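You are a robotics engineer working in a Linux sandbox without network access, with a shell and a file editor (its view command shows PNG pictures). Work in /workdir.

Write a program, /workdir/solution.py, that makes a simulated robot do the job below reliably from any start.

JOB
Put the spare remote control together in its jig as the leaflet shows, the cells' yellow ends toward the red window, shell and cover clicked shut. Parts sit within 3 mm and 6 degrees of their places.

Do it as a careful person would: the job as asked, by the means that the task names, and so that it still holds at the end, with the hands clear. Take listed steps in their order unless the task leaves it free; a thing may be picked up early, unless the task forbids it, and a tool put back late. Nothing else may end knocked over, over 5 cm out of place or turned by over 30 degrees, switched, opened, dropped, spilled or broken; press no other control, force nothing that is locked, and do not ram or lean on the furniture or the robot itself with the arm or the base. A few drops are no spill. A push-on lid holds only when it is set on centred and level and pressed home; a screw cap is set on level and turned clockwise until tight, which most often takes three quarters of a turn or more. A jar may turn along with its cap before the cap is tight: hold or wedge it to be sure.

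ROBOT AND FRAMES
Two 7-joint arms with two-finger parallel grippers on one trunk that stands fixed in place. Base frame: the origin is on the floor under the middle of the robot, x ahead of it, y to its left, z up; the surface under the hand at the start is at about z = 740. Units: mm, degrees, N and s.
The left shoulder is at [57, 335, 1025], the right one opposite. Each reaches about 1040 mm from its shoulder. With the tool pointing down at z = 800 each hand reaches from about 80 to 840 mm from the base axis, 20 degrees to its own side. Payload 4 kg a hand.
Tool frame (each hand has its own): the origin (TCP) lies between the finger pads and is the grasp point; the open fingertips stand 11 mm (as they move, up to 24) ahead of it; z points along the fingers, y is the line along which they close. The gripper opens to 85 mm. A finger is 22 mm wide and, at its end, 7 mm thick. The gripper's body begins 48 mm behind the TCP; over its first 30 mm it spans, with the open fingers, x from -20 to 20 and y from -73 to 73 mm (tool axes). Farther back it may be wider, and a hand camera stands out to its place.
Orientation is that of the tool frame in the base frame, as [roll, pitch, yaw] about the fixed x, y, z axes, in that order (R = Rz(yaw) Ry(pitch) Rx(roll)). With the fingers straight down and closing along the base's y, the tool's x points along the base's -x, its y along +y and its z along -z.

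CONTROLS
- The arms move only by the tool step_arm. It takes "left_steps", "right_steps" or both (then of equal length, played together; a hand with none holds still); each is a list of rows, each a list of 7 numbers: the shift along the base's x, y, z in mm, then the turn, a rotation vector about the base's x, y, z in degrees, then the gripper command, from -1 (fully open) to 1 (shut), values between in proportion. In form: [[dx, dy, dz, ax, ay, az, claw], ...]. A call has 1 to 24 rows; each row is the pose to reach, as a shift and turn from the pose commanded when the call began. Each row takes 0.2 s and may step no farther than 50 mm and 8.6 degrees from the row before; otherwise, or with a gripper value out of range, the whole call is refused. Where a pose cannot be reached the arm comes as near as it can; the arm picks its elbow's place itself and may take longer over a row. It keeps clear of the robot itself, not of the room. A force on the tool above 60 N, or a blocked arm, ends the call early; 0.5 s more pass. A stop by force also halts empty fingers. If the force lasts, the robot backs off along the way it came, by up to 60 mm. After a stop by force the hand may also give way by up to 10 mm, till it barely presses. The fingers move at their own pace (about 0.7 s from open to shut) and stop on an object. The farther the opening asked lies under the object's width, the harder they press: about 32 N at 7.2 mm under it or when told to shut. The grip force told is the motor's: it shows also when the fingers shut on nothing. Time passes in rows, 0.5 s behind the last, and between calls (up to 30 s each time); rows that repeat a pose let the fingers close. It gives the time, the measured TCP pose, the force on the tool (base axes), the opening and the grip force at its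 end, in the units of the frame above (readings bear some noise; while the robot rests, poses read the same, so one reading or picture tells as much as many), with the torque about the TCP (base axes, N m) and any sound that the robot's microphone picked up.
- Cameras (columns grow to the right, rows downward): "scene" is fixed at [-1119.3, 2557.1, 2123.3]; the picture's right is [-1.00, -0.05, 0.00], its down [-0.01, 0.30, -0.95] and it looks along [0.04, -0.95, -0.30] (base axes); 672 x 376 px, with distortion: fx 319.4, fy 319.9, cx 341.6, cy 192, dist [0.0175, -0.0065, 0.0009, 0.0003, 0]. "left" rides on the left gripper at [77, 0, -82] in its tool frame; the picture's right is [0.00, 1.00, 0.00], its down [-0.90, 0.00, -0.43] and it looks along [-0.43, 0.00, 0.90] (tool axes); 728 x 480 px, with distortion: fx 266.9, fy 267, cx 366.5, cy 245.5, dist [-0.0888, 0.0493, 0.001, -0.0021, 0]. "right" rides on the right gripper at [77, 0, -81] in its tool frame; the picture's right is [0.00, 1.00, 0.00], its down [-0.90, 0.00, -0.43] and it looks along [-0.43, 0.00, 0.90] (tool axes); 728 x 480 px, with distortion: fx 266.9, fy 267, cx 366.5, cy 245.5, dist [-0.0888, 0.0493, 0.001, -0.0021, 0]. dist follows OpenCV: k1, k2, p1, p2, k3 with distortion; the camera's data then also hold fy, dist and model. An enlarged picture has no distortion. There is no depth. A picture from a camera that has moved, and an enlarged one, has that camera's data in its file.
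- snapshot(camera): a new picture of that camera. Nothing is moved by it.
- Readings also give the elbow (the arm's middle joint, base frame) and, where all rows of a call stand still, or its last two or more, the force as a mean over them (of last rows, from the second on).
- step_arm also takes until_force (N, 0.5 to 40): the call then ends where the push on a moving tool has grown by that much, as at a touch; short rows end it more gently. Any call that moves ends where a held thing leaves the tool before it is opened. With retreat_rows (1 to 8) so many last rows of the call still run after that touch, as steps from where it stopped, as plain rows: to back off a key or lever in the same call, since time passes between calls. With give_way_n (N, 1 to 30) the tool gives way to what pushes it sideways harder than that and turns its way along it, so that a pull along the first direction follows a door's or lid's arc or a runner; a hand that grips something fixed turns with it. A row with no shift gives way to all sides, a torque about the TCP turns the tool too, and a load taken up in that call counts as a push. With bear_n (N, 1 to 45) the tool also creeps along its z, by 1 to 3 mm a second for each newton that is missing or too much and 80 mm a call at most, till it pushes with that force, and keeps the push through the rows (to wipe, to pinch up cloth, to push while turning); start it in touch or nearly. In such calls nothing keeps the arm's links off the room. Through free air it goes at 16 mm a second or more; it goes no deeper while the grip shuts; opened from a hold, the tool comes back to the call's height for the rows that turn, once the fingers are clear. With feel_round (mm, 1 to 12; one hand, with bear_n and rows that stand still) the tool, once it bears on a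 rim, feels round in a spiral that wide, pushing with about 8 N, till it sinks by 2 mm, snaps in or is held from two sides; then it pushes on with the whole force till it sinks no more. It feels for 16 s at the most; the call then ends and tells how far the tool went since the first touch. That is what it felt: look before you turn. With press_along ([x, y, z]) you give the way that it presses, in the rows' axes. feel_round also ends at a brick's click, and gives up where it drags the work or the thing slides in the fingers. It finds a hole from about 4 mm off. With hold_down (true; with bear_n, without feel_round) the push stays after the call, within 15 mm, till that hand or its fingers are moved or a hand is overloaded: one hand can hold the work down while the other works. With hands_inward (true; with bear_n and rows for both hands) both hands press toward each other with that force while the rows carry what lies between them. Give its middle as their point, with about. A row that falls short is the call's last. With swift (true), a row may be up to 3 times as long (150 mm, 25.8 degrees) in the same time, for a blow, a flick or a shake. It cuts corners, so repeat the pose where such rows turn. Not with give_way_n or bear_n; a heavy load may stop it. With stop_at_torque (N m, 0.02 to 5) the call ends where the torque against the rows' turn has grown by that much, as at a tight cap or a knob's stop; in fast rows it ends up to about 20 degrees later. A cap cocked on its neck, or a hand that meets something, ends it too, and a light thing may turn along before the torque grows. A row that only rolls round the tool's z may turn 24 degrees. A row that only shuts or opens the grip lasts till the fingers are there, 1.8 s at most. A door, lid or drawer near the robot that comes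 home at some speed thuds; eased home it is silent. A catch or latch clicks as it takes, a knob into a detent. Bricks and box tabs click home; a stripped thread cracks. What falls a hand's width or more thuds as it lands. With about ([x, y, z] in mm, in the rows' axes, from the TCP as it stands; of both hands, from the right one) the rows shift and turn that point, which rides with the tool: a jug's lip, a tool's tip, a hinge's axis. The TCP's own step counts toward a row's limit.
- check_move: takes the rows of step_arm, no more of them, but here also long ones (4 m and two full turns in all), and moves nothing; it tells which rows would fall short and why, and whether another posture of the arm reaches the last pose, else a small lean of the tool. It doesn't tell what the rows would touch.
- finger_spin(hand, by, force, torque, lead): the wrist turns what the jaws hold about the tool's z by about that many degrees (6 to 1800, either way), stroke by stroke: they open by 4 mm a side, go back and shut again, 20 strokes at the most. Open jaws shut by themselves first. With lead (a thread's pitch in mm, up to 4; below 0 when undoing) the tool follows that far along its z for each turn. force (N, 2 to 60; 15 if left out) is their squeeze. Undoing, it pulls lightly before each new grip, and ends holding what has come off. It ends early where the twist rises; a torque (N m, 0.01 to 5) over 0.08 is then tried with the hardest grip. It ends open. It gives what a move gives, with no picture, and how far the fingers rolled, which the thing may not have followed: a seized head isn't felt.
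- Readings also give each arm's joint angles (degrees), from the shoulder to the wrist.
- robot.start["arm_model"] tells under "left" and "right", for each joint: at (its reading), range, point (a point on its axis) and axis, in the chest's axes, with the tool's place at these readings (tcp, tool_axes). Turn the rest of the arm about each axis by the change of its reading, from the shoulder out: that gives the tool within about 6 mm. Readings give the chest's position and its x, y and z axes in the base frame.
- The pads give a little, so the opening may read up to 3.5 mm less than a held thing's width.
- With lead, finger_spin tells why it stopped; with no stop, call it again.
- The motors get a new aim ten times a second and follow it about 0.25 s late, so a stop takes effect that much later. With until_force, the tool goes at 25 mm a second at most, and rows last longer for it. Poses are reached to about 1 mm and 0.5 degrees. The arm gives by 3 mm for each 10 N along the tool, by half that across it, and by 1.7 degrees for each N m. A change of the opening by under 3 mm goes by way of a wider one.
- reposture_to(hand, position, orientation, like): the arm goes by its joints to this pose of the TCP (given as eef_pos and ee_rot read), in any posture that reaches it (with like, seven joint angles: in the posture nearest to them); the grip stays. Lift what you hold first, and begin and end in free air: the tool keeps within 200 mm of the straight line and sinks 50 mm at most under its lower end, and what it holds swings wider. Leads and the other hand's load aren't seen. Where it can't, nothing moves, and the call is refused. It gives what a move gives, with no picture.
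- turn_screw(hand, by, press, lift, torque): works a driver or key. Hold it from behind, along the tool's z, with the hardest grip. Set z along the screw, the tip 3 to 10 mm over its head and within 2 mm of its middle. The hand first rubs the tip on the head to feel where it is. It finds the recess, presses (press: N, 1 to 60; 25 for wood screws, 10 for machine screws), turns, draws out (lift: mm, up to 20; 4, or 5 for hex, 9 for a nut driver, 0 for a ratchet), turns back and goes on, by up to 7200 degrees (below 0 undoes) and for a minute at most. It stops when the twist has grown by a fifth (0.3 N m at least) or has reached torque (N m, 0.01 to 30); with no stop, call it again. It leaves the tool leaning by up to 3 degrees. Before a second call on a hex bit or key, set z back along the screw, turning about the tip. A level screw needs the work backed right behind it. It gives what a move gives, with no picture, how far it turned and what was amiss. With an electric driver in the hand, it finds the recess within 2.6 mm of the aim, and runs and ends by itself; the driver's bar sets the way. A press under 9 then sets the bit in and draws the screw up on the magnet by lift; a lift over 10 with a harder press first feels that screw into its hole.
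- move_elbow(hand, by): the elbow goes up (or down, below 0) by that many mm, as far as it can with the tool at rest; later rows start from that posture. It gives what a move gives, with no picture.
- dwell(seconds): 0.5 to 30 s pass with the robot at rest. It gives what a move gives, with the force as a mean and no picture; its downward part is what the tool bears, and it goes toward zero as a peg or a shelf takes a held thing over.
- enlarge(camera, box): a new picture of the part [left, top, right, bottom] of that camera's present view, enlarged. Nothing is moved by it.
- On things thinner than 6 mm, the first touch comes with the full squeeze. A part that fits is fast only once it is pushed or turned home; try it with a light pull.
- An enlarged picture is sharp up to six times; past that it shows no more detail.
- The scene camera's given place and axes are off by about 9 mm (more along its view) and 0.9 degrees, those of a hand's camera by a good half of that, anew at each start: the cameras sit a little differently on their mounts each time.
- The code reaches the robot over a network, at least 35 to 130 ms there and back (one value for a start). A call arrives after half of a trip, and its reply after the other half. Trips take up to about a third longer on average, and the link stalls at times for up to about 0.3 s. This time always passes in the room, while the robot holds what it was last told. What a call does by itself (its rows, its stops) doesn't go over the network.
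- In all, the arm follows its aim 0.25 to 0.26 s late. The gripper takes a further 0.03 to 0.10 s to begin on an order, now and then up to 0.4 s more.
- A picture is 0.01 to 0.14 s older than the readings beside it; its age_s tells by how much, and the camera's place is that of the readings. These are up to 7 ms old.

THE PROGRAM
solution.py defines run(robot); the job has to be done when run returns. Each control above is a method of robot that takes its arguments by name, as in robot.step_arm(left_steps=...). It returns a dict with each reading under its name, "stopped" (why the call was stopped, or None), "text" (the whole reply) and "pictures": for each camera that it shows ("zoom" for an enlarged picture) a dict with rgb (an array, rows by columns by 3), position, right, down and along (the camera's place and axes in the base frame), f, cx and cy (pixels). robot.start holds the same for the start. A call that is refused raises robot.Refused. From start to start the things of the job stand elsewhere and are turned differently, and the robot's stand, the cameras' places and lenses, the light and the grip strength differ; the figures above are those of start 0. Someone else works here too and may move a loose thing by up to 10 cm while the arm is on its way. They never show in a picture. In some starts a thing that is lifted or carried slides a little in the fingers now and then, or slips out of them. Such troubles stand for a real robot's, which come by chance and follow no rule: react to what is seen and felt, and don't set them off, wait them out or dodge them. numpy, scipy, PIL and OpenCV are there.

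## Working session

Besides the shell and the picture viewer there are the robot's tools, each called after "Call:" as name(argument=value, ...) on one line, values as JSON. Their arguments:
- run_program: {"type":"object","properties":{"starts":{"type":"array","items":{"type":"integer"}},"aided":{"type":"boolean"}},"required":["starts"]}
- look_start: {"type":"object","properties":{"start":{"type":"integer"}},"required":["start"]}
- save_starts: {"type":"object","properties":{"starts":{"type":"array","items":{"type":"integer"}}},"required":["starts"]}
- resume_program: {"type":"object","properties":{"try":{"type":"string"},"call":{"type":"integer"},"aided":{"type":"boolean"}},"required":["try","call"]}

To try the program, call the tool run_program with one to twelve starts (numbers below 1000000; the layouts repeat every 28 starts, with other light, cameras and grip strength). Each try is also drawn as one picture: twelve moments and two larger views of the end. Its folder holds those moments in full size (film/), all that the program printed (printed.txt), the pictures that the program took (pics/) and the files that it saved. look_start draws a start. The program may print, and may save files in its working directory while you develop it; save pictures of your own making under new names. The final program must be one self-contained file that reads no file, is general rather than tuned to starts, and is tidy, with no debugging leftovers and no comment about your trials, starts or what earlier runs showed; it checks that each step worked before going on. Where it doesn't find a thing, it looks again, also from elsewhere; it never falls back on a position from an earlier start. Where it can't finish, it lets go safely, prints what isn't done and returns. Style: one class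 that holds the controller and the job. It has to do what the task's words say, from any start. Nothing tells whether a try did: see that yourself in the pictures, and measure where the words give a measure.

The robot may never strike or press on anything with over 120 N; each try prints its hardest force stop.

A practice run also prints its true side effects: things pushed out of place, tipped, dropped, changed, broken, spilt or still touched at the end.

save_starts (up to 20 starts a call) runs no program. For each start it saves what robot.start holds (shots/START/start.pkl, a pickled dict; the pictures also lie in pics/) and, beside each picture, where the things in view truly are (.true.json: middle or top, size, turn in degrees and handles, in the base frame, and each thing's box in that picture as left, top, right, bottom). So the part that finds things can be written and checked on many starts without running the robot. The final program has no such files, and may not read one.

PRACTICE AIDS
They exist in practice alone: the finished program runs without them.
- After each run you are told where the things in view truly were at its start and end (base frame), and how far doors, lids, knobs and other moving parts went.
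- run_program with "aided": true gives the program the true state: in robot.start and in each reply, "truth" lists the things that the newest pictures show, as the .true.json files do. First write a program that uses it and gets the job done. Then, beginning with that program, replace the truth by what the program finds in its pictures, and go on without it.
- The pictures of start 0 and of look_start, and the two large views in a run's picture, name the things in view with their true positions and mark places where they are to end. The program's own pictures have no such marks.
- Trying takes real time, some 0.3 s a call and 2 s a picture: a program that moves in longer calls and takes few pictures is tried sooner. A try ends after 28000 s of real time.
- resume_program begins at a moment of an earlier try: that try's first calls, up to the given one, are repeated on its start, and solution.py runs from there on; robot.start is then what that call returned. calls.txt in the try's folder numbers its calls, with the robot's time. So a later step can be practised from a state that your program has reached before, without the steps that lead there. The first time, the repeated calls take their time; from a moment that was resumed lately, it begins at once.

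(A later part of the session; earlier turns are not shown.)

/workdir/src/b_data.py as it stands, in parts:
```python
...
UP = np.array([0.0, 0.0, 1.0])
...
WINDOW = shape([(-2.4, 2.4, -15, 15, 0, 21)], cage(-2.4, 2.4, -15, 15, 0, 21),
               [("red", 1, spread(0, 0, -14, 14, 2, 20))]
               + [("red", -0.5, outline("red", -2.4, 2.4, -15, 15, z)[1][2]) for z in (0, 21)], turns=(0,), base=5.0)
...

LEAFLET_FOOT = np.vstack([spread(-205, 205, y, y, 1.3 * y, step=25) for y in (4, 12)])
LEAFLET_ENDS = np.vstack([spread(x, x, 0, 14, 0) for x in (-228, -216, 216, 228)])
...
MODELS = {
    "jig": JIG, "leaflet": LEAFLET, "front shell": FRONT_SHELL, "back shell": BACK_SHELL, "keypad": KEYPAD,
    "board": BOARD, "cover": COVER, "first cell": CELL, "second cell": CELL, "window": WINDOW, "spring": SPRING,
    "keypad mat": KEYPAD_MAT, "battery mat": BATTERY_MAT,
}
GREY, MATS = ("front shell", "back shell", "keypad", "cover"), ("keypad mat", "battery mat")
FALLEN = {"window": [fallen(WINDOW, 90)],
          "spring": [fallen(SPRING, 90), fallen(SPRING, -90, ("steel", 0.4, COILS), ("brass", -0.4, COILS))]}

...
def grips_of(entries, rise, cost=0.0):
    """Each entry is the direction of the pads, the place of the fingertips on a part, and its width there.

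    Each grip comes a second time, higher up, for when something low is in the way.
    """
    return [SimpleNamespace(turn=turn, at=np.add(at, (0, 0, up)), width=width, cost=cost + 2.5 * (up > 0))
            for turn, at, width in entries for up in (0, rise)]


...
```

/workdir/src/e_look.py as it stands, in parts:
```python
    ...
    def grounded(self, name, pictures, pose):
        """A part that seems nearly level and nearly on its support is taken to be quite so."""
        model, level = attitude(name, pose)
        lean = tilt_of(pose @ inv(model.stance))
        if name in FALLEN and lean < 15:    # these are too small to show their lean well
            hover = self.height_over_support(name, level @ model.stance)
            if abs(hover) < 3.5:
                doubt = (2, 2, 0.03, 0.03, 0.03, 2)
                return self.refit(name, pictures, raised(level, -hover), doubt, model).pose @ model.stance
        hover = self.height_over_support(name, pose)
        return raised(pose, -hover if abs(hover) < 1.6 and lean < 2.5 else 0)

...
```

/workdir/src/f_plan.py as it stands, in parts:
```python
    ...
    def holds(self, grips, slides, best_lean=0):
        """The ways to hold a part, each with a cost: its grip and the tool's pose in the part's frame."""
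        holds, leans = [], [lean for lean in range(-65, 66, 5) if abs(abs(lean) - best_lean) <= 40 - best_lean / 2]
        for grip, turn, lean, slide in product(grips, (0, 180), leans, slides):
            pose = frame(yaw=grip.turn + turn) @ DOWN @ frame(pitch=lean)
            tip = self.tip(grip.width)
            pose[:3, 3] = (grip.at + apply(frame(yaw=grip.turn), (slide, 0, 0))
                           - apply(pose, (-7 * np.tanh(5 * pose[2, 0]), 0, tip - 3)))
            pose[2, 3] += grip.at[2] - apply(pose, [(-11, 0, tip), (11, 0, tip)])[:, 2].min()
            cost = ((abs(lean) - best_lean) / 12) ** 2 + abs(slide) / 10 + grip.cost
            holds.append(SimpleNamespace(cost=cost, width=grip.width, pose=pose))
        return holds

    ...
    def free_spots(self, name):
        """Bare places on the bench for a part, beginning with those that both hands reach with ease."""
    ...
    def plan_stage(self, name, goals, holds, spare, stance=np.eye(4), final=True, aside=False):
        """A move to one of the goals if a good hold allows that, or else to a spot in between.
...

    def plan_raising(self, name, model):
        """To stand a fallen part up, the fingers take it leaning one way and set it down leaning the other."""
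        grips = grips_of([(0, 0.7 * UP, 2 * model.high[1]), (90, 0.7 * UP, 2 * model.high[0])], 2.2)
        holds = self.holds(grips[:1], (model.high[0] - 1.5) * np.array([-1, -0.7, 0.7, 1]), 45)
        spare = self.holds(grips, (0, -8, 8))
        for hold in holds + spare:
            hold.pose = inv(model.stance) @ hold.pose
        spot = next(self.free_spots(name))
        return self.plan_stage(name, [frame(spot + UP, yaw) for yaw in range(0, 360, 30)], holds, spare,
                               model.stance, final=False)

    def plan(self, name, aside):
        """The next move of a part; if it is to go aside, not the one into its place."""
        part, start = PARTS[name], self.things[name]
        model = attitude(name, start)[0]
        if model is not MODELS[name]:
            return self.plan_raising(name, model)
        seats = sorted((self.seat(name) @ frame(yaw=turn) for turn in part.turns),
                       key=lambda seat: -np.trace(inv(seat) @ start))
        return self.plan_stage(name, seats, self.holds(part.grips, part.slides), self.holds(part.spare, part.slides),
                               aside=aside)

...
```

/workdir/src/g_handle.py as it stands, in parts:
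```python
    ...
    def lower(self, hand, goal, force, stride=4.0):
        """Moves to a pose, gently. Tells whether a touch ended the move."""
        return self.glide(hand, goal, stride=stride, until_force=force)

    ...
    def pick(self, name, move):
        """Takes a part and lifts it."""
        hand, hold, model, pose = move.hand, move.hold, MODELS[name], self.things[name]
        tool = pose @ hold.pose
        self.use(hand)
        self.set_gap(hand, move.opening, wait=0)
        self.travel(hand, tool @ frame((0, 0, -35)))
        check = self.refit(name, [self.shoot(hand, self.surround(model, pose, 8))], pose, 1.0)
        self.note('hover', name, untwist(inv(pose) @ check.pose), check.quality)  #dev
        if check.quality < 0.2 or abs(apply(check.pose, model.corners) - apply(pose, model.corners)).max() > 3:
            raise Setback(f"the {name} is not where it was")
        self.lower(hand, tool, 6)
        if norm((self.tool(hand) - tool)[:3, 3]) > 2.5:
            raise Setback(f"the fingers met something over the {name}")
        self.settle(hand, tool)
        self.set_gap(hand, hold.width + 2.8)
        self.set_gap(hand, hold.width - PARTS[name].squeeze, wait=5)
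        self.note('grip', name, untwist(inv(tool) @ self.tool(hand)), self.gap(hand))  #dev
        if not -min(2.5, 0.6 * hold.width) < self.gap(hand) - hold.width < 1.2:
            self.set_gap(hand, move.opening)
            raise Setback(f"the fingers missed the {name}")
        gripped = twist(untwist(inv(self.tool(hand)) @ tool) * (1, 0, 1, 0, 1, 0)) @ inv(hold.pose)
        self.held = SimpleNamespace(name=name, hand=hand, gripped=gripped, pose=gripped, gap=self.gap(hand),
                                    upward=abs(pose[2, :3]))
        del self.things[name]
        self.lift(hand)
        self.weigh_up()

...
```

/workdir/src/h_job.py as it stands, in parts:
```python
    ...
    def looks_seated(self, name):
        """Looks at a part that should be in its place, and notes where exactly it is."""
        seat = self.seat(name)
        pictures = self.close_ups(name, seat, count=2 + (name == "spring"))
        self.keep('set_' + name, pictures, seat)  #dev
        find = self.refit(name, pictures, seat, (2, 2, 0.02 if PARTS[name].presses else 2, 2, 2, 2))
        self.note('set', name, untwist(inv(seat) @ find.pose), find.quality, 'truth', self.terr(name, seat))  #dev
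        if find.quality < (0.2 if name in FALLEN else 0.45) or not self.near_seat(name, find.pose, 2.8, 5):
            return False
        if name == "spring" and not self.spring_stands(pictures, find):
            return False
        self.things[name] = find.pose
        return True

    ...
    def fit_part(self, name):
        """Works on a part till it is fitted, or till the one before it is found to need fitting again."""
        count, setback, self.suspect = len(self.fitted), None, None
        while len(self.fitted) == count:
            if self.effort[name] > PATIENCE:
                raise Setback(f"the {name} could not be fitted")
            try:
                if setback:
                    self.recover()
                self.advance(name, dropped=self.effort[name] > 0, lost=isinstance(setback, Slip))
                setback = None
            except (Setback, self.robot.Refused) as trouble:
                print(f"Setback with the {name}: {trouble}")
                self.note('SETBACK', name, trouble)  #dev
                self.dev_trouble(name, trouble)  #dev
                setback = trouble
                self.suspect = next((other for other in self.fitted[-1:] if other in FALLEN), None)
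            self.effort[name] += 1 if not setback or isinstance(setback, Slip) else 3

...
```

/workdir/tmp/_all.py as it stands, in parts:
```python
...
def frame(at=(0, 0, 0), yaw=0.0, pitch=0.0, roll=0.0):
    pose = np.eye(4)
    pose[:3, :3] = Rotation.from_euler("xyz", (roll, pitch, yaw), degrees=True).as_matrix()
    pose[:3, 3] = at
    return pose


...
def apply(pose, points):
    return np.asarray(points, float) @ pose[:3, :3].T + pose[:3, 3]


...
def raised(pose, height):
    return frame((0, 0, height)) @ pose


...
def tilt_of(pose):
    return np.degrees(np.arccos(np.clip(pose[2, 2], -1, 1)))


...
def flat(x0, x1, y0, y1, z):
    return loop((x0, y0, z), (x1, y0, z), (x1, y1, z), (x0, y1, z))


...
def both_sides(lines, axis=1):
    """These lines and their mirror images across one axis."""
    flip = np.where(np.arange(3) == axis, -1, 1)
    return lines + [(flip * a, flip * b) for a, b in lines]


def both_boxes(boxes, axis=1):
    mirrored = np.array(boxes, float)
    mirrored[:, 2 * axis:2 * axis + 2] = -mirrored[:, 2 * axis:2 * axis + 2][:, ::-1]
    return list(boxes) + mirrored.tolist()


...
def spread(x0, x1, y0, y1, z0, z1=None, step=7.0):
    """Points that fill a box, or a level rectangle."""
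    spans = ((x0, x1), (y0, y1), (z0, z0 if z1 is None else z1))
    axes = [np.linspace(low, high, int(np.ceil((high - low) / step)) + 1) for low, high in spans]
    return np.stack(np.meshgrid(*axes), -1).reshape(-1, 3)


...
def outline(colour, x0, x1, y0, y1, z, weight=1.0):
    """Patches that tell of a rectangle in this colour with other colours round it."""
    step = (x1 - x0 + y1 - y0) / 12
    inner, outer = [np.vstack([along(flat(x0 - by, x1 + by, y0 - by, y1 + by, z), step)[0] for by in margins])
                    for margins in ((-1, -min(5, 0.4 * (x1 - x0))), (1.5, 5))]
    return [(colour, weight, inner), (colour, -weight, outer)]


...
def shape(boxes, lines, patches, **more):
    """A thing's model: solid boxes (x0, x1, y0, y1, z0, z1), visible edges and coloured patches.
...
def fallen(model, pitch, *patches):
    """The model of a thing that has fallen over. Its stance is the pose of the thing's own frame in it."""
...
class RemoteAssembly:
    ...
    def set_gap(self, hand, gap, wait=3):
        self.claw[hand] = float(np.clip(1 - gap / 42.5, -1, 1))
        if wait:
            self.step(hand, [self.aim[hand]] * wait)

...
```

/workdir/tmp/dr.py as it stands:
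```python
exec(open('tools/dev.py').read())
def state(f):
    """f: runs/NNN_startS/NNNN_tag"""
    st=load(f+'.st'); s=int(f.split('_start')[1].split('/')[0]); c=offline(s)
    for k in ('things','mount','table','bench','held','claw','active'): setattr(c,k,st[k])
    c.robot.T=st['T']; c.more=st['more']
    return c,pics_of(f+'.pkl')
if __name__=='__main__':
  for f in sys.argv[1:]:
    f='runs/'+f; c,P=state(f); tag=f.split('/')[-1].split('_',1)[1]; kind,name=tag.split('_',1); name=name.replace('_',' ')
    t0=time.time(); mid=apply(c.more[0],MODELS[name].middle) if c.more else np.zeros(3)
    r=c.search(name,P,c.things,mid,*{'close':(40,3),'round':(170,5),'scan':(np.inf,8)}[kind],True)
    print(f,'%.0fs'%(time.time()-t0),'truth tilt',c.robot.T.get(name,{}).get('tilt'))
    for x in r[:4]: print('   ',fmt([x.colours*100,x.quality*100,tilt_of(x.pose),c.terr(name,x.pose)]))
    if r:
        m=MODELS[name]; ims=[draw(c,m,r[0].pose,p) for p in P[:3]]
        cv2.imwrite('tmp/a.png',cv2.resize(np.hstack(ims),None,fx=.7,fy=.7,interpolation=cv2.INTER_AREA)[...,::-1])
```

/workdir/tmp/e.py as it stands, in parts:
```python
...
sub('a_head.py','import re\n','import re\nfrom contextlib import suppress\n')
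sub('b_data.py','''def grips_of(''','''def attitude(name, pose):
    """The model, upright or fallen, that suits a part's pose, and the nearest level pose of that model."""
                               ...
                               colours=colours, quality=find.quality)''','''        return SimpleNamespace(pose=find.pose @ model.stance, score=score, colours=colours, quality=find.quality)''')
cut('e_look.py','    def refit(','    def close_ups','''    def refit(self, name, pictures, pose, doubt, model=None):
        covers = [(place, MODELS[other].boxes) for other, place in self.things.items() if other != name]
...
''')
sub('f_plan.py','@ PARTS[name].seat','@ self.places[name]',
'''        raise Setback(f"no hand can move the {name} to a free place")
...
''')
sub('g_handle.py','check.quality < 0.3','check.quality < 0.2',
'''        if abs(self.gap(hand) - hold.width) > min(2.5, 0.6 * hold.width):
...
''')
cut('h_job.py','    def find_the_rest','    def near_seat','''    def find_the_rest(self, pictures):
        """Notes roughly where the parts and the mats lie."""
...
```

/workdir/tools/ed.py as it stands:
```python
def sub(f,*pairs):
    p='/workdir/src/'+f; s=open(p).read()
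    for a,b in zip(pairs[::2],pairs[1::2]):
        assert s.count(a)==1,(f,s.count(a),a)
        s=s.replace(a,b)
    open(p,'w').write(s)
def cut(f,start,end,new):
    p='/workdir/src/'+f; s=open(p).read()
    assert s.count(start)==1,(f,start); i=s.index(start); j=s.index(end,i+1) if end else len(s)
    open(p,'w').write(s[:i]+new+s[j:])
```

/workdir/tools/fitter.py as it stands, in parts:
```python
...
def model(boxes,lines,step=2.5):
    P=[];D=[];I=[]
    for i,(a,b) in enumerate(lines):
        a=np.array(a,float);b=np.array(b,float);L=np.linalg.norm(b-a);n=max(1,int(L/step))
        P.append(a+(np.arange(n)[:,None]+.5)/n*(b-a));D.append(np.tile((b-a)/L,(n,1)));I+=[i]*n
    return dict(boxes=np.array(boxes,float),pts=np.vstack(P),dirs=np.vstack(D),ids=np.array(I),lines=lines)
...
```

View /workdir/tmp/a.png

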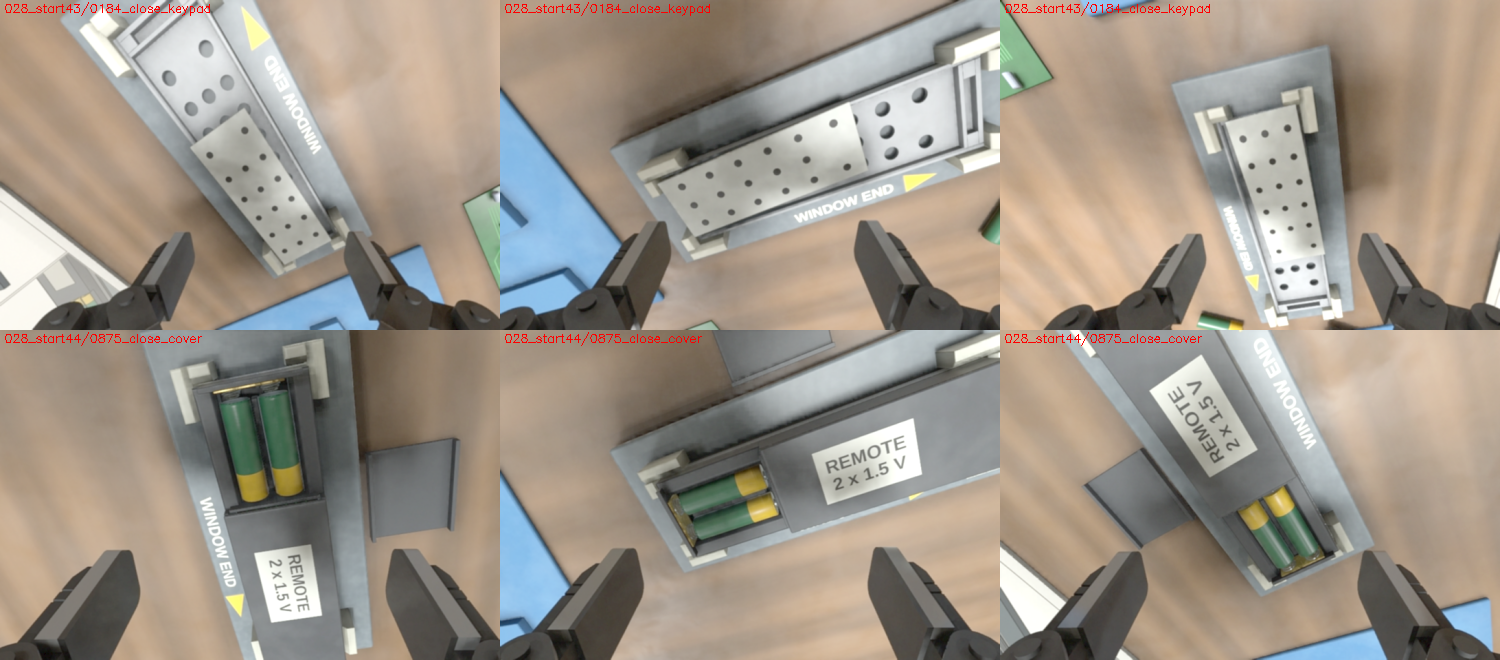

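```bash
cd /workdir; grep -v " miss " runs/028_start44/notes.txt | sed -n '/INJECT window/,/SETBACK cover/p' | grep -v "down\|press" | cut -c1-150 | head -120
```

```text
211 INJECT window 50
212 SETBACK window it slipped from the fingers
234 seen window [68.9 64.44 1.7 [0.4 -0.7 -2.0 179.4 0.0]]
234 located window [0.5 -0.7 0.5 178.8 0.0]
234 plan window left 0.0 4.8 20.8 True 0.0
238 hover window [0.3 -0.3 0.1 -0.0 0.3 1.2] 0.92
245 grip window [-0.3 -0.3 0.1 0.1 0.0 0.1] 5.1
247 held window [-0.3 0.1 0.0 -0.2 -0.0 -0.1] 0.76 [-0.3 -0.1 0.4 -0.2 -0.2 -0.2] 0.82 5.1
249 held window [-0.3 -0.0 0.0 -0.4 -0.0 -0.0] 0.84 [-0.3 -0.8 0.8 -0.9 -0.1 -0.1] 0.83 5.1
261 set window [-0.2 0.0 -0.0 -0.8 -0.7 1.9] 0.56 truth [0.5 -0.7 0.2 0.0 0.0]
272 seen back shell [71.1 66.67 0.7 [-0.8 -1.0 -1.0 -0.1 0.0]]
272 located back shell [-0.8 -1.0 0.3 -0.1 0.0]
272 plan back shell right 0.7 52 68 True 0.0
274 hover back shell [0.3 1.7 -1.0 -0.5 -0.8 0.2] 0.89
278 grip back shell [-0.2 0.1 0.1 0.1 0.2 -0.2] 52.1
280 held back shell [-1.4 1.0 -0.1 -0.2 -1.0 -0.4] 0.90 [-1.3 0.9 -0.3 -0.8 -0.9 -0.5] 0.90 52.1
281 INJECT back shell 50
282 SETBACK back shell it slipped from the fingers
304 seen back shell [81.2 85.27 33.7 [0.2 -0.4 1.3 -0.3 33.0]]
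304 located back shell [0.2 -0.4 1.3 -0.3 33.0]
304 plan back shell left 13.7 2.2 18.2 False 5.9
307 hover back shell [1.6 0.2 -3.2 0.4 -0.0 -0.2] 0.92
307 SETBACK back shell the back shell is not where it was
317 seen back shell [78.8 78.31 33.9 [-0.2 -0.9 0.8 -0.4 33.0]]
317 located back shell [-0.2 -0.9 0.8 -0.4 33.0]
317 plan back shell left 13.9 2.2 18.2 False 5.9
320 hover back shell [1.4 0.1 -2.7 0.0 -0.0 -0.1] 0.87
324 grip back shell [0.1 0.2 0.0 -0.1 0.1 -0.0] 2.6
326 held back shell [-0.1 -0.4 -0.1 -4.9 -0.0 0.3] 0.54 [0.3 1.5 -5.1 3.0 2.0 0.7] 0.84 2.6
330 held back shell [-0.1 0.0 -0.0 -4.8 0.0 0.9] 0.45 [0.3 1.6 -8.3 2.2 4.1 0.9] 0.89 2.8
342 seen back shell [82.4 75.93 0.7 [0.3 -0.1 -0.4 -0.1 0.0]]
342 located back shell [0.3 -0.1 0.2 -0.1 0.0]
351 set window [-0.4 -0.2 -0.0 0.1 1.2 -0.1] 0.71 truth [-0.5 -0.7 0.2 0.0 0.0]
351 plan back shell left 0.7 52 68 True 0.0
354 hover back shell [-0.6 0.4 0.1 0.3 0.5 -0.0] 0.97
358 grip back shell [0.4 -0.2 0.1 -0.0 0.0 0.1] 51.9
360 held back shell [0.2 0.2 -0.1 0.1 0.2 -0.2] 0.90 [0.5 0.2 -0.4 0.1 0.3 -0.2] 0.93 51.9
364 held back shell [0.3 0.3 -0.1 0.1 0.2 -0.2] 0.82 [1.1 0.3 -0.6 0.2 0.6 -0.1] 0.87 51.9
381 set back shell [-0.1 -0.2 0.0 1.6 0.3 0.0] 0.90 truth [0.5 -0.7 0.3 0.0 0.0]
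390 seen spring [68.5 38.00 2.1 [0.5 -0.3 4.6 -0.9 0.0]]
390 located spring [0.5 -0.3 4.6 -0.9 0.0]
390 plan spring right 5.8 5.4 21.4 False 0.2
393 hover spring [0.3 -0.1 -0.0 0.0 0.1 0.2] 0.50
399 SETBACK spring stopped in row 3 (right hand): the held thing left the tool; the commanded pose is now the measured one
410 seen spring [62.9 48.24 93.6 [0.6 0.5 -1.6 2.6 90.0]]
410 located spring [0.7 0.1 -0.5 -35.0 90.0]
410 plan spring right 45.0 31.0 47.0 False 0.4
414 hover spring [1.3 0.7 -1.0 0.1 0.5 0.0] 0.71
418 grip spring [-0.3 0.3 0.7 -0.0 -0.1 -0.1] 31.0
420 held spring [0.0 -0.0 -0.3 -0.0 0.6 -0.0] 0.69 [3.8 -0.0 -0.7 0.0 2.0 -0.0] 0.89 31.0
422 held spring [0.0 0.0 -0.7 0.2 0.5 0.0] 0.71 [2.7 0.0 -0.6 0.2 3.0 0.0] 0.82 31.0
437 seen spring [71.0 60.30 91.5 [0.6 -0.2 -0.4 35.6 90.0]]
437 located spring [0.6 -0.1 -0.4 42.2 90.0]
437 plan spring right 55.0 31.0 47.0 False 1.3
443 hover spring [0.9 -0.3 -0.1 -0.0 0.1 -0.1] 0.70
447 grip spring [0.3 -0.4 0.2 -0.1 -0.1 0.2] 31.0
449 held spring [-0.0 -0.6 -0.6 0.1 -0.7 0.0] 0.55 [-1.0 -0.4 -1.0 0.2 -4.3 0.1] 0.73 31.0
454 held spring [-0.0 -0.7 -0.7 0.2 -0.9 0.1] 0.59 [-2.7 -0.3 -1.6 0.2 -7.0 0.1] 0.73 31.0
469 seen spring [77.4 49.02 0.6 [0.4 0.2 1.6 -0.2 0.0]]
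469 located spring [0.0 0.5 -0.2 0.1 0.0]
469 plan spring left 0.0 5.4 21.4 True 0.0
472 hover spring [0.2 -0.0 -0.0 0.0 0.0 -0.1] 0.49
476 grip spring [0.2 -0.5 0.1 -0.1 0.1 0.1] 5.1
478 held spring [0.2 -0.2 0.0 0.2 0.1 0.0] 0.63 [0.2 -0.3 -0.1 0.4 0.3 0.1] 0.60 5.1
481 held spring [0.1 -0.1 0.0 0.1 0.0 0.2] 0.44 [0.1 -0.0 -0.0 0.7 0.1 0.4] 0.56 5.1
481 INJECT spring 3
482 SETBACK spring it slipped from the fingers
501 seen spring [71.7 45.45 91.3 [0.1 -0.2 0.2 -171.2 90.0]]
501 located spring [0.1 -0.2 0.5 -131.1 90.0]
501 drag spring [-0.0 -10.0 0.0]
515 seen spring [67.8 36.90 89.3 [-0.2 0.5 0.1 -130.2 90.0]]
515 located spring [-0.1 0.6 0.4 -136.7 90.0]
515 plan spring left 0.0 13.5 19.5 False 0.0
518 hover spring [-0.5 0.0 0.7 -0.7 0.0 -0.3] 0.45
524 grip spring [-0.1 0.5 -0.4 0.1 0.2 -0.0] 13.4
526 held spring [-0.0 0.1 0.2 0.1 -0.0 0.1] 0.67 [-0.7 0.5 0.2 0.2 -0.0 0.8] 0.76 13.4
529 held spring [-0.0 0.0 0.2 0.0 0.0 0.0] 0.62 [-1.0 0.7 0.4 0.1 0.0 0.9] 0.76 13.4
542 seen spring [72.6 48.13 90.8 [0.3 0.8 0.1 153.5 90.0]]
542 located spring [0.3 0.9 -0.4 -19.1 90.0]
542 plan spring left 0.0 31.0 47.0 False 0.0
544 hover spring [-1.2 0.6 -0.5 -0.0 -0.5 -0.0] 0.65
549 grip spring [0.1 0.4 -0.3 0.0 -0.2 0.1] 30.8
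551 held spring [-0.0 0.0 0.1 -0.0 -0.8 -0.0] 0.70 [-0.5 0.0 -0.7 -0.0 -3.2 -0.0] 0.66 30.8
553 held spring [-0.0 0.0 0.1 -0.1 -1.0 -0.1] 0.66 [-0.4 -0.0 -0.6 -0.1 -3.5 -0.1] 0.66 30.8
566 seen spring [71.3 52.06 91.6 [1.1 0.5 1.5 22.9 90.0]]
566 located spring [0.2 0.4 -0.4 55.9 90.0]
566 plan spring left 0.0 31.0 47.0 False 0.0
569 hover spring [-1.2 -0.7 0.5 0.2 0.2 -0.0] 0.52
573 grip spring [-0.5 0.5 0.4 0.1 -0.2 0.0] 31.1
575 held spring [-0.0 0.0 -0.5 0.1 0.6 -0.1] 0.66 [-1.0 0.0 0.2 0.2 3.0 -0.1] 0.66 31.1
577 held spring [-0.0 0.0 -0.6 0.2 1.2 -0.1] 0.75 [-0.4 0.0 -0.3 0.3 1.0 -0.1] 0.75 31.1
590 seen spring [74.0 53.09 91.7 [-0.1 0.2 0.6 35.3 90.0]]
590 located spring [-0.3 0.1 -0.4 45.2 90.0]
590 plan spring right 55.0 31.0 47.0 False 1.3
596 hover spring [-0.7 0.6 0.8 -0.1 0.2 0.0] 0.38
600 grip spring [-0.5 -0.2 0.5 -0.2 0.1 0.1] 30.7
602 held spring [-0.0 -0.0 -0.1 -0.1 1.1 0.0] 0.56 [-0.9 -0.0 -0.0 -0.2 4.3 0.0] 0.67 30.7
603 refused 24
607 held spring [0.0 -0.0 -0.2 -0.2 0.0 0.0] 0.50 [1.9 0.4 -0.8 -0.2 3.3 0.1] 0.62 30.7
621 seen spring [79.4 51.53 2.1 [-0.6 -0.1 0.8 0.6 0.0]]
621 located spring [-0.8 0.2 -0.2 -0.4 0.0]
621 plan spring left 0.0 5.4 21.4 True 0.0
623 hover spring [0.1 -0.5 0.2 0.1 0.2 -0.0] 0.41
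629 grip spring [0.4 -0.3 0.1 -0.1 0.1 0.2] 5.0
631 held spring [0.0 -0.5 0.0 0.2 0.0 0.1] 0.48 [0.2 -0.5 -0.1 0.6 0.3 0.1] 0.61 5.0
631 INJECT spring 120
632 SETBACK spring it slipped from the fingers
650 seen spring [86.1 52.85 0.6 [0.3 0.1 1.3 -0.5 0.0]]
650 located spring [-0.1 0.6 -0.2 -0.5 0.0]
650 plan spring left 0.0 5.4 21.4 True 0.0
652 hover spring [-0.1 -0.3 0.1 0.0 0.4 -0.5] 0.38
656 grip spring [0.1 0.2 0.2 -0.3 0.0 -0.2] 5.1
658 held spring [0.3 -0.2 0.0 0.1 0.1 0.1] 0.60 [0.3 -0.2 -0.0 0.2 0.2 0.1] 0.58 5.1
661 held spring [0.1 -0.1 0.0 0.1 0.1 0.1] 0.53 [0.2 -0.0 0.0 0.5 0.1 0.4] 0.58 5.1
680 set spring [-0.2 -0.9 0.7 0.2 -2.1 0.0] 0.63 truth [1.3 0.6 0.4 0.0 0.0]
680 spring? 40.0 [37.3 [1.6 0.6 3.6 19.3 -2.0 -0.3]]
691 seen first cell [72.7 58.26 0.5 [-0.2 -0.8 -0.7 0.3 0.0]]
691 located first cell [-0.2 -0.8 0.2 0.3 0.0]
691 plan first cell right 9.5 14 30 True 0.7
694 hover first cell [-0.2 0.3 -0.0 -0.0 0.0 -0.2] 0.91
```

```bash
cd /workdir; grep -v " miss " runs/028_start46/notes.txt | sed -n '/INJECT window/,/set back shell/p' | cut -c1-150 | head -70
```

```text
274 INJECT window 30
275 SETBACK window it slipped from the fingers
294 seen window [81.6 65.74 2.1 [-0.6 -0.0 -0.3 -0.4 0.0]]
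294 located window [-0.6 -0.3 0.5 -0.4 0.0]
294 plan window right 0.0 4.8 20.8 True 0.0
297 hover window [-0.2 0.4 0.2 0.0 0.8 0.0] 0.88
301 grip window [-0.4 0.1 0.2 -0.1 -0.1 -0.0] 5.3
303 held window [0.8 0.3 -0.0 0.7 -0.0 0.2] 0.57 [0.5 0.5 0.1 1.0 0.1 -0.6] 0.64 5.3
305 held window [0.6 0.2 -0.0 0.6 0.1 -0.2] 0.61 [0.9 0.3 0.0 0.9 0.7 0.4] 0.74 5.3
310 down window [0 0] 0.0 [0.7 0.5 -0.4 0.2 0.3 -0.1]
314 press window [8] -0.9 0
320 set window [-0.4 0.1 -0.0 -0.4 2.0 0.3] 0.60 truth [-0.4 -0.3 0.2 0.1 0.0]
329 seen back shell [80.5 76.71 0.5 [0.4 -0.8 -0.3 0.4 0.0]]
329 located back shell [0.4 -0.8 0.5 0.4 0.0]
329 plan back shell left 14.5 52 68 True 2.0
333 hover back shell [-0.1 0.1 -1.4 -0.1 -0.5 0.0] 0.90
337 grip back shell [0.1 0.1 -0.5 0.1 -0.0 -0.1] 52.1
339 held back shell [0.9 -0.1 -0.1 -0.0 -0.8 -0.3] 0.61 [1.0 -0.1 -0.8 -0.0 -0.2 -0.3] 0.82 52.1
342 held back shell [1.0 -0.1 -0.1 0.0 -0.9 -0.3] 0.60 [1.0 -0.1 -0.8 -0.1 -0.2 -0.3] 0.84 52.1
345 down back shell [0 0] 0.0 [0.6 0.1 3.8 0.0 0.1 0.0]
350 down back shell [1 0] 0.0 [0.9 -0.2 3.5 0.0 0.1 -0.1]
354 down back shell [-1 0] 0.0 [-0.5 1.0 5.1 0.0 0.0 0.0]
357 held back shell [1.0 -0.1 -0.1 0.0 -0.7 -0.3] 0.63 [1.0 -0.2 -0.8 -0.1 -0.1 -0.3] 0.84 52.1
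360 down back shell [0 0] 0.0 [-1.1 -0.0 5.4 -0.0 0.0 -0.0]
365 down back shell [0 1] 0.0 [0.0 0.9 4.1 -0.0 0.0 -0.1]
370 down back shell [0 -1] 0.0 [0.6 -0.9 3.5 0.1 0.0 0.1]
377 down back shell [1.8 0] 0.0 [2.4 -0.1 2.4 -0.0 -0.6 -0.1]
381 down back shell [-1.8 0] 0.0 [-0.2 -0.5 3.2 0.1 0.4 -0.1]
382 SETBACK back shell the back shell does not go into its place
386 held back shell [1.0 -0.1 -0.1 0.0 -0.0 -0.1] 0.66 [0.9 -0.1 -0.6 -0.2 0.4 -0.2] 0.80 52.1
398 seen back shell [88.2 85.50 0.3 [-0.2 -0.7 -0.5 0.3 0.0]]
398 located back shell [-0.2 -0.7 0.1 0.3 0.0]
402 press window [8] -0.8 0
409 set window [0.5 1.0 0.0 -0.2 0.8 -0.1] 0.84 truth [-0.4 -0.3 0.2 0.1 0.0]
409 plan back shell left 0.3 52 68 True 0.0
415 hover back shell [0.8 0.5 -0.6 -0.1 -0.2 0.2] 0.86
419 grip back shell [-0.2 0.1 0.4 0.2 -0.1 -0.0] 52.1
421 held back shell [-0.9 -0.1 0.0 0.0 -0.3 -0.1] 0.71 [1.3 -0.2 -1.0 0.0 -0.8 0.2] 0.84 52.1
423 held back shell [-0.8 -0.1 0.1 0.0 -0.3 -0.0] 0.70 [-0.7 -0.1 0.6 0.2 -0.5 -0.1] 0.78 52.1
426 down back shell [0 0] 0.0 [-0.0 0.1 2.9 0.0 -0.1 0.0]
430 down back shell [1 0] 0.0 [0.1 -0.1 3.0 0.0 -0.2 0.0]
436 down back shell [-1 0] 0.0 [-0.3 0.1 1.5 -0.1 -0.1 0.0]
441 press back shell [8] -0.5 1
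444 press back shell [8] -0.7 1
449 set back shell [0.1 0.3 0.0 1.1 -0.1 0.1] 0.82 truth [-0.5 -0.3 0.3 0.1 0.0]
```

```bash
cd /workdir; cat > tmp/e1.py <<'EOF'
exec(open('/workdir/tools/ed.py').read())
sub('b_data.py','''LEAFLET_FOOT = np''','''COVER_ON_ITS_BACK = shape(
    [(-30, 30, -26, 26, 0, 2)] + both_boxes([(-30, 30, 24, 26, 0, 7)]),
    flat(-30, 30, -24, 24, 2) + both_sides([((-30, y, z), (30, y, z)) for y, z in ((24, 7), (26, 7), (26, 0))]),
    outline("grey", -30, 30, -26, 26, 3, 0.5) + outline("light", -30, 30, -26, 26, 3, -0.5)
    + [("plain", 0.4, spread(-5, 5, -9, 9, 2, step=4)), ("plain", 0.4, spread(-24, 24, -16, 16, 2))],
    turns=(0, 90), stance=frame((0, 0, 7), pitch=180))

LEAFLET_FOOT = np''','''GREY, MATS = ("front shell", "back shell", "keypad", "cover"), ("keypad mat", "battery mat")
FALLEN = {"window": [fallen(WINDOW, 90)],
''','''GREY = ("front shell", "back shell", "keypad", "cover")
SMALL = ("window", "spring")
MATS = ("keypad mat", "battery mat")
FALLEN = {"window": [fallen(WINDOW, 90)], "cover": [COVER_ON_ITS_BACK],
''','''    return [SimpleNamespace(turn=turn, at=np.add(at, (0, 0, up)), width=width, cost=cost + 2.5 * (up > 0))''',
'''    return [SimpleNamespace(turn=turn, at=np.add(at, (0, 0, up)), width=width, rise=up, cost=cost + 2.5 * (up > 0))''')
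sub('f_plan.py','width=grip.width, pose=pose))','width=grip.width, rise=grip.rise, pose=pose))')
cut('f_plan.py','    def plan_raising','    def plan(self','''    def plan_raising(self, name, model):
        """To right a fallen part, the fingers take it leaning one way and set it down leaning the other.

        A part that lies on its back is set on its edge, so far round that it tips on by itself.
        """
        grips = grips_of([(0, 0.7 * UP, 2 * model.high[1]), (90, 0.7 * UP, 2 * model.high[0])], 2.2)
        holds = self.holds(grips[:1], (model.high[0] - 1.5) * np.array([-1, -0.7, 0.7, 1]), 45)
        spare = self.holds(grips, (0, -8, 8))
        for hold in holds + spare:
            hold.pose = inv(model.stance) @ hold.pose
        slant = frame(pitch=max(0, tilt_of(model.stance) - 110))
        spot = next(self.free_spots(name)) + (1 - apply(slant, MODELS[name].corners)[:, 2].min()) * UP
        return self.plan_stage(name, [frame(spot, yaw) @ slant for yaw in range(0, 360, 30)], holds, spare,
                               model.stance, final=False)

''')
sub('h_job.py','0.2 if name in FALLEN else','0.2 if name in SMALL else','if other in FALLEN), None)','if other in SMALL), None)')
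sub('e_look.py','if name in FALLEN and lean < 15','if name in SMALL and lean < 15')
sub('g_handle.py','''        self.set_gap(hand, hold.width + 2.8)
''','''        self.set_gap(hand, hold.width + 2.8)
        if hold.rise:    # a high grip is taken as deep as the fingers get
            self.lower(hand, raised(self.aim[hand], -hold.rise), 2, stride=1)
''')
EOF
python3 tmp/e1.py; grep -n FALLEN src/[a-h]_*.py | cut -c1-140; cat tmp/bm.py; ls runs/028_start44/*cover.pkl | wc -l
```

```text
src/b_data.py:118:FALLEN = {"window": [fallen(WINDOW, 90)], "cover": [COVER_ON_ITS_BACK],
src/b_data.py:124:    model = min([MODELS[name]] + FALLEN.get(name, []), key=lambda model: tilt_of(pose @ inv(model.stance)))
src/d_see.py:287:        for model in [MODELS[name]] + FALLEN.get(name, []) * dropped:
# benchmark of search on saved sets: bm.py [name filter] [kinds] [runs glob]
exec(open('tmp/dr.py').read().split("if __name__")[0])
cv2.setNumThreads(1)
def terr2(c,name,pose):
    e=terr(c,name,pose)
    if e is None: return None
    tt=e[4]; 
    if 'cell' in name: ok=norm(e[:3])<5 and abs(e[3])<12
    elif tt>50: ok=norm(e[:3])<4.5 and abs(tilt_of(pose)-tt)<12
    else:
        dy=(e[3]+90)%180-90 if name in('window','cover') else e[3]
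        ok=norm(e[:3])<4 and abs(dy)<6 and abs(tilt_of(pose)-tt)<7
    return ok,e
def one(f):
    c,P=state(f); kind,name=f.split('/')[-1].split('_',1)[1].split('_',1); name=name.replace('_',' ')
    c.things.pop(name,None)
    if name not in c.robot.T: return None
    mid=apply(c.more[0],MODELS[name].middle) if c.more else np.zeros(3)
    first=sorted(glob.glob(f.rsplit('/',1)[0]+'/*_close_'+name.replace(' ','_')+'.pkl'))[0][:-4]==f
    rad,cnt={'close':(25 if first else 40,3),'round':(170,5),'scan':(np.inf,8)}[kind]
    ts=[t for k,t in c.robot.T.items() if k==name or ('cell' in k and 'cell' in name)]
    d=min(norm((t['centre']-mid)[:2]) for t in ts) if kind!='scan' else 0
    t0=time.time(); r=c.search(name,P,c.things,mid,rad,cnt,not first); t0=time.time()-t0
    R=[(x,*terr2(c,name,x.pose)) for x in r]
    true=[x for x,ok,e in R if ok]; false=[(x,e) for x,ok,e in R if not ok]
    s=lambda x:'%.2f(%.2f/%.2f)'%(x.score,x.colours,x.quality)
    inside=d<rad
    status='ok  ' if R and R[0][1] else 'RANK' if true else 'MISS' if inside else 'out '
    return dict(status=status,name=name,kind=kind,true=true[0].score if true else None,false=false[0][0].score if false else None,
      tq=(true[0].colours,true[0].quality) if true else None,
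      line=f"{status} {f[5:]:38s} d{d:4.0f} tilt{c.robot.T[name]['tilt']:3.0f} {t0:3.0f}s T {s(true[0]) if true else '-':16s} F {s(false[0][0])+' '+fmt(false[0][1][:4].round())+' t%.0f'%tilt_of(false[0][0].pose) if false else '-'}")
from multiprocessing import Pool
if __name__=='__main__':
    a=sys.argv[1:]+['*','close,round','0[2-9]?','bad'][len(sys.argv)-1:]
    fs=[f[:-4] for n in a[0].split(',') for k in a[1].split(',') for f in sorted(glob.glob(f'runs/{a[2]}_start*/*_{k}_*{n}.pkl')) if os.path.exists(f[:-4]+'.st')]
    fs=[f for f in fs if not(f.startswith('runs/020') and 'scan' in f and int(f.split('/')[2][:4])%100>65)]
    out=[]
    with Pool(2) as p:
        for o in p.imap(one,fs):
            if o:
                out.append(o)
                if a[3]=='all' or o['status'] in('RANK','MISS') or (o['true'] and o['false'] and o['true']-o['false']<.05) or (o['status']=='out ' and (o['false'] or 0)>.6 and o['kind']=='close'): print(o['line'],flush=True)
    for n in dict.fromkeys(o['name'] for o in out):
        O=[o for o in out if o['name']==n]; T=sorted(o['true'] for o in O if o['true'] and o['kind']=='close'); F=sorted(o['false'] for o in O if o['false'] and not o['true'] and o['kind']=='close')
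        print(n,{k:sum(o['status']==k for o in O) for k in('ok  ','RANK','MISS','out ')},'true min',np.round(T[:4],2),'false max',np.round(F[-4:],2))
63
```

```bash
cd /workdir; export OMP_NUM_THREADS=1; timeout 560 python3 tmp/bm.py cover close,round '02?' all | awk '!($1=="out" && NR>30)' | cut -c1-150
```

```text
ok   020_start28/0445_close_cover           d   0 tilt  0   4s T 0.92(1.21/0.65)  F 0.64(0.96/0.39) [3.0 -4.0 -4.0 -180.0] t5
ok   020_start28/0465_close_cover           d   1 tilt  0   8s T 0.97(1.25/0.70)  F 0.66(1.09/0.41) [0.0 0.0 4.0 -179.0] t10
ok   020_start32/0467_close_cover           d   2 tilt  0   4s T 0.95(1.19/0.72)  F -
ok   020_start32/0492_close_cover           d   0 tilt  0   8s T 0.97(1.20/0.75)  F 0.55(0.73/0.47) [0.0 1.0 3.0 180.0] t179
ok   025_start38/0561_close_cover           d   2 tilt  0   4s T 0.94(1.13/0.76)  F 0.57(0.85/0.34) [-5.0 1.0 -1.0 -89.0] t3
ok   025_start38/0586_close_cover           d   1 tilt  0   8s T 1.06(1.18/0.95)  F 0.49(0.69/0.48) [1.0 0.0 4.0 0.0] t180
ok   025_start38/0613_close_cover           d  40 tilt 39   9s T 0.94(1.20/0.81)  F 0.64(0.92/0.38) [37.0 -65.0 15.0 -77.0] t1
ok   025_start38/0630_close_cover           d  76 tilt 39   9s T 0.95(1.13/0.88)  F 0.62(0.87/0.40) [36.0 -122.0 17.0 -166.0] t2
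ok   025_start38/0639_close_cover           d  76 tilt 39  10s T 0.93(1.14/0.84)  F 0.64(0.82/0.53) [35.0 -102.0 15.0 12.0] t2
ok   025_start38/0648_close_cover           d  61 tilt 39   9s T 0.99(1.18/0.93)  F 0.76(1.25/0.45) [37.0 -119.0 16.0 -166.0] t172
ok   025_start38/0657_close_cover           d  76 tilt 39   9s T 0.93(1.15/0.84)  F 0.69(1.14/0.35) [35.0 -119.0 14.0 -167.0] t178
ok   025_start38/0667_close_cover           d  70 tilt 39   9s T 0.94(1.17/0.83)  F 0.67(1.13/0.24) [38.0 -115.0 18.0 -77.0] t177
ok   025_start38/0677_close_cover           d  69 tilt 39   9s T 0.96(1.16/0.88)  F 0.61(1.17/0.41) [35.0 -119.0 15.0 -168.0] t175
ok   025_start40/0580_close_cover           d   2 tilt  0   4s T 0.94(1.07/0.81)  F -
ok   025_start40/0605_close_cover           d   1 tilt  0   7s T 0.97(1.18/0.77)  F 0.52(0.73/0.32) [0.0 1.0 3.0 179.0] t178
ok   028_start44/0812_close_cover           d   1 tilt  5   4s T 0.81(1.11/0.56)  F 0.55(0.80/0.34) [5.0 -1.0 -4.0 -1.0] t3
ok   028_start44/0826_close_cover           d   0 tilt  5   7s T 0.81(1.02/0.65)  F 0.41(0.61/0.29) [1.0 1.0 2.0 -0.0] t174
ok   028_start44/0859_close_cover           d   1 tilt180   8s T 0.90(0.95/0.84)  F 0.75(0.92/0.65) [-75.0 -14.0 47.0 1.0] t7
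ok   028_start44/0867_close_cover           d  82 tilt180   9s T 0.85(1.14/0.82)  F 0.63(0.99/0.53) [-82.0 32.0 39.0 179.0] t4
ok   028_start44/0875_close_cover           d  88 tilt180   9s T 0.99(1.15/0.84)  F 0.75(1.04/0.60) [-7.0 -1.0 9.0 0.0] t179
ok   028_start44/0884_close_cover           d   1 tilt180   8s T 0.88(1.01/0.76)  F 0.72(0.94/0.61) [-81.0 -30.0 46.0 91.0] t0
ok   028_start44/0893_close_cover           d  87 tilt180   9s T 0.87(1.08/0.69)  F 0.62(1.02/0.46) [-82.0 31.0 39.0 179.0] t4
ok   028_start44/0901_close_cover           d  89 tilt180   9s T 1.01(1.14/0.89)  F 0.63(1.02/0.42) [-7.0 -1.0 10.0 -0.0] t176
ok   028_start44/0909_close_cover           d  90 tilt180   9s T 1.00(1.13/0.89)  F 0.71(1.07/0.57) [-82.0 30.0 40.0 180.0] t4
ok   028_start44/0917_close_cover           d  87 tilt180   9s T 1.01(1.13/0.90)  F 0.70(1.01/0.60) [-8.0 -0.0 9.0 0.0] t179
ok   028_start44/0926_close_cover           d   0 tilt180   8s T 0.94(1.01/0.87)  F 0.73(0.95/0.62) [-81.0 -30.0 46.0 91.0] t1
out  028_start44/0935_close_cover           d 101 tilt180   9s T -                F 0.84(1.16/0.56) [-6.0 1.0 10.0 1.0] t176
ok   028_start44/0943_close_cover           d  79 tilt180   9s T 0.96(1.12/0.81)  F 0.66(0.92/0.41) [-80.0 -4.0 42.0 -89.0] t1
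ok   028_start44/0971_close_cover           d  79 tilt180  10s T 1.03(1.16/0.91)  F 0.66(0.96/0.73) [-5.0 -2.0 8.0 1.0] t179
ok   028_start44/0978_close_cover           d  79 tilt180   9s T 0.99(1.19/0.80)  F 0.78(0.93/0.67) [-6.0 -3.0 10.0 -0.0] t177
ok   028_start44/0986_close_cover           d  83 tilt180   9s T 0.95(1.14/0.77)  F 0.52(0.68/0.69) [-0.0 1.0 -3.0 -180.0] t1
ok   028_start44/0994_close_cover           d  86 tilt180   9s T 1.00(1.24/0.77)  F 0.72(1.03/0.52) [-5.0 -1.0 8.0 -2.0] t175
ok   028_start44/1002_close_cover           d  84 tilt180   9s T 0.80(1.13/0.70)  F 0.76(1.05/0.49) [-81.0 -8.0 41.0 1.0] t0
ok   028_start44/1019_close_cover           d  81 tilt180   9s T 1.00(1.13/0.89)  F 0.80(0.95/0.69) [-5.0 -2.0 8.0 0.0] t179
ok   028_start44/1036_close_cover           d   1 tilt180   8s T 0.94(0.98/0.91)  F 0.67(0.82/0.55) [-82.0 -6.0 43.0 -179.0] t178
ok   028_start44/1045_close_cover           d  82 tilt180   9s T 1.04(1.20/0.89)  F 0.77(1.18/0.51) [-82.0 -63.0 42.0 180.0] t176
ok   028_start44/1054_close_cover           d   1 tilt180   8s T 0.89(0.95/0.87)  F 0.78(1.17/0.39) [-75.0 -58.0 42.0 -176.0] t179
ok   028_start44/1062_close_cover           d  80 tilt180   9s T 0.92(1.18/0.77)  F 0.68(1.01/0.38) [-79.0 28.0 44.0 -3.0] t2
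ok   028_start44/1070_close_cover           d  88 tilt180   9s T 1.00(1.14/0.87)  F 0.79(1.03/0.60) [-8.0 -0.0 10.0 0.0] t179
ok   028_start44/1078_close_cover           d  83 tilt180   9s T 1.00(1.13/0.89)  F 0.68(1.06/0.39) [-82.0 -63.0 42.0 1.0] t177
ok   028_start44/1106_close_cover           d  82 tilt180   9s T 0.68(1.14/0.63)  F 0.68(0.92/0.54) [-6.0 3.0 9.0 2.0] t176
ok   028_start44/1114_close_cover           d  80 tilt180   9s T 1.01(1.18/0.86)  F 0.70(0.94/0.54) [-6.0 3.0 10.0 2.0] t175
ok   028_start44/1122_close_cover           d  86 tilt180   9s T 1.07(1.25/0.90)  F 0.78(1.00/0.72) [-6.0 5.0 9.0 1.0] t179
ok   028_start44/1130_close_cover           d  83 tilt180   9s T 0.99(1.14/0.86)  F 0.64(0.94/0.67) [-5.0 2.0 7.0 1.0] t179
ok   028_start44/1146_close_cover           d  82 tilt180   9s T 0.99(1.12/0.86)  F 0.63(0.97/0.65) [-5.0 -2.0 8.0 1.0] t178
ok   028_start44/1173_close_cover           d  82 tilt180   9s T 1.01(1.15/0.89)  F 0.66(1.05/0.29) [-80.0 -64.0 44.0 91.0] t178
ok   028_start44/1192_close_cover           d  82 tilt180   9s T 0.98(1.13/0.90)  F 0.69(0.98/0.56) [-4.0 -1.0 5.0 -6.0] t171
ok   028_start44/1210_close_cover           d  82 tilt180   9s T 1.02(1.14/0.91)  F 0.58(1.05/0.54) [-82.0 -7.0 38.0 -179.0] t2
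ok   028_start44/1217_close_cover           d  82 tilt180   9s T 0.99(1.14/0.85)  F 0.82(0.93/0.75) [-7.0 -3.0 11.0 1.0] t176
ok   028_start44/1225_close_cover           d  91 tilt180  10s T 1.01(1.20/0.84)  F 0.75(1.01/0.59) [-6.0 1.0 8.0 3.0] t175
ok   028_start44/1233_close_cover           d  83 tilt180   9s T 1.03(1.16/0.90)  F 0.77(0.99/0.65) [-4.0 -1.0 5.0 -2.0] t175
ok   028_start44/1261_close_cover           d  81 tilt180   9s T 1.01(1.17/0.87)  F 0.56(0.75/0.72) [-0.0 0.0 -2.0 -179.0] t5
ok   028_start44/1268_close_cover           d  81 tilt180   9s T 0.94(1.14/0.75)  F 0.72(0.91/0.62) [-6.0 3.0 10.0 3.0] t175
ok   028_start44/1276_close_cover           d  87 tilt180   9s T 0.95(1.19/0.73)  F 0.69(0.96/0.49) [-6.0 -4.0 9.0 -1.0] t174
ok   028_start44/1283_close_cover           d  87 tilt180   9s T 1.03(1.20/0.86)  F 0.58(1.05/0.52) [-82.0 -7.0 38.0 1.0] t2
ok   028_start44/1291_close_cover           d  83 tilt180   9s T 1.02(1.14/0.90)  F 0.73(0.91/0.66) [-6.0 3.0 9.0 2.0] t176
ok   028_start44/1318_close_cover           d  99 tilt180   9s T 1.07(1.29/0.86)  F 0.68(1.11/0.39) [-6.0 2.0 10.0 -5.0] t159
ok   028_start44/1326_close_cover           d  79 tilt180   8s T 0.99(1.14/0.86)  F 0.75(1.06/0.47) [-81.0 -62.0 44.0 1.0] t178
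ok   028_start44/1343_close_cover           d  82 tilt180  10s T 1.01(1.15/0.89)  F 0.73(0.95/0.56) [-6.0 -3.0 10.0 -1.0] t177
ok   028_start44/1362_close_cover           d  83 tilt180   9s T 0.98(1.15/0.83)  F 0.69(0.91/0.56) [-6.0 3.0 10.0 2.0] t175
ok   028_start44/1369_close_cover           d  83 tilt180   9s T 0.95(1.13/0.78)  F 0.73(0.95/0.61) [-5.0 -3.0 8.0 0.0] t179
ok   028_start44/1378_close_cover           d   1 tilt180   8s T 0.86(0.96/0.78)  F 0.69(0.73/0.75) [-1.0 -1.0 -1.0 -179.0] t3
ok   028_start44/1386_close_cover           d  83 tilt180   9s T 0.97(1.15/0.79)  F 0.66(1.03/0.53) [-83.0 30.0 39.0 -180.0] t3
ok   028_start44/1394_close_cover           d  88 tilt180   9s T 1.00(1.13/0.88)  F 0.75(1.02/0.58) [-8.0 -0.0 9.0 0.0] t178
ok   028_start44/1423_close_cover           d  82 tilt180   9s T 0.99(1.12/0.88)  F 0.75(0.96/0.64) [-4.0 -1.0 5.0 -2.0] t175
ok   028_start44/1434_close_cover           d   1 tilt180   7s T 0.91(0.97/0.86)  F 0.69(0.96/0.43) [-76.0 -31.0 42.0 1.0] t1
ok   028_start46/0654_close_cover           d   1 tilt  0   3s T 0.95(1.18/0.73)  F 0.58(0.88/0.29) [-4.0 -4.0 -1.0 90.0] t1
ok   025_start38/0621_round_cover           d  40 tilt 39  11s T 0.97(1.16/0.90)  F 0.65(0.91/0.40) [38.0 -29.0 15.0 5.0] t179
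ok   028_start44/0850_round_cover           d 101 tilt180  12s T 0.73(1.15/0.75)  F 0.61(1.07/0.39) [-84.0 -68.0 42.0 92.0] t176
RANK 028_start44/1028_round_cover           d  81 tilt180  12s T 0.81(1.14/0.74)  F 0.82(1.07/0.62) [-82.0 -64.0 42.0 1.0] t178
RANK 028_start44/1201_round_cover           d  82 tilt180  13s T 0.71(1.08/0.74)  F 0.76(0.98/0.64) [-82.0 -6.0 41.0 1.0] t1
RANK 028_start44/1352_round_cover           d  82 tilt180  12s T 0.76(1.11/0.82)  F 0.79(0.98/0.66) [-82.0 -6.0 42.0 1.0] t2
cover {'ok  ': 68, 'RANK': 3, 'MISS': 0, 'out ': 2} true min [0.68 0.8  0.81 0.81] false max [0.73 0.84]
```

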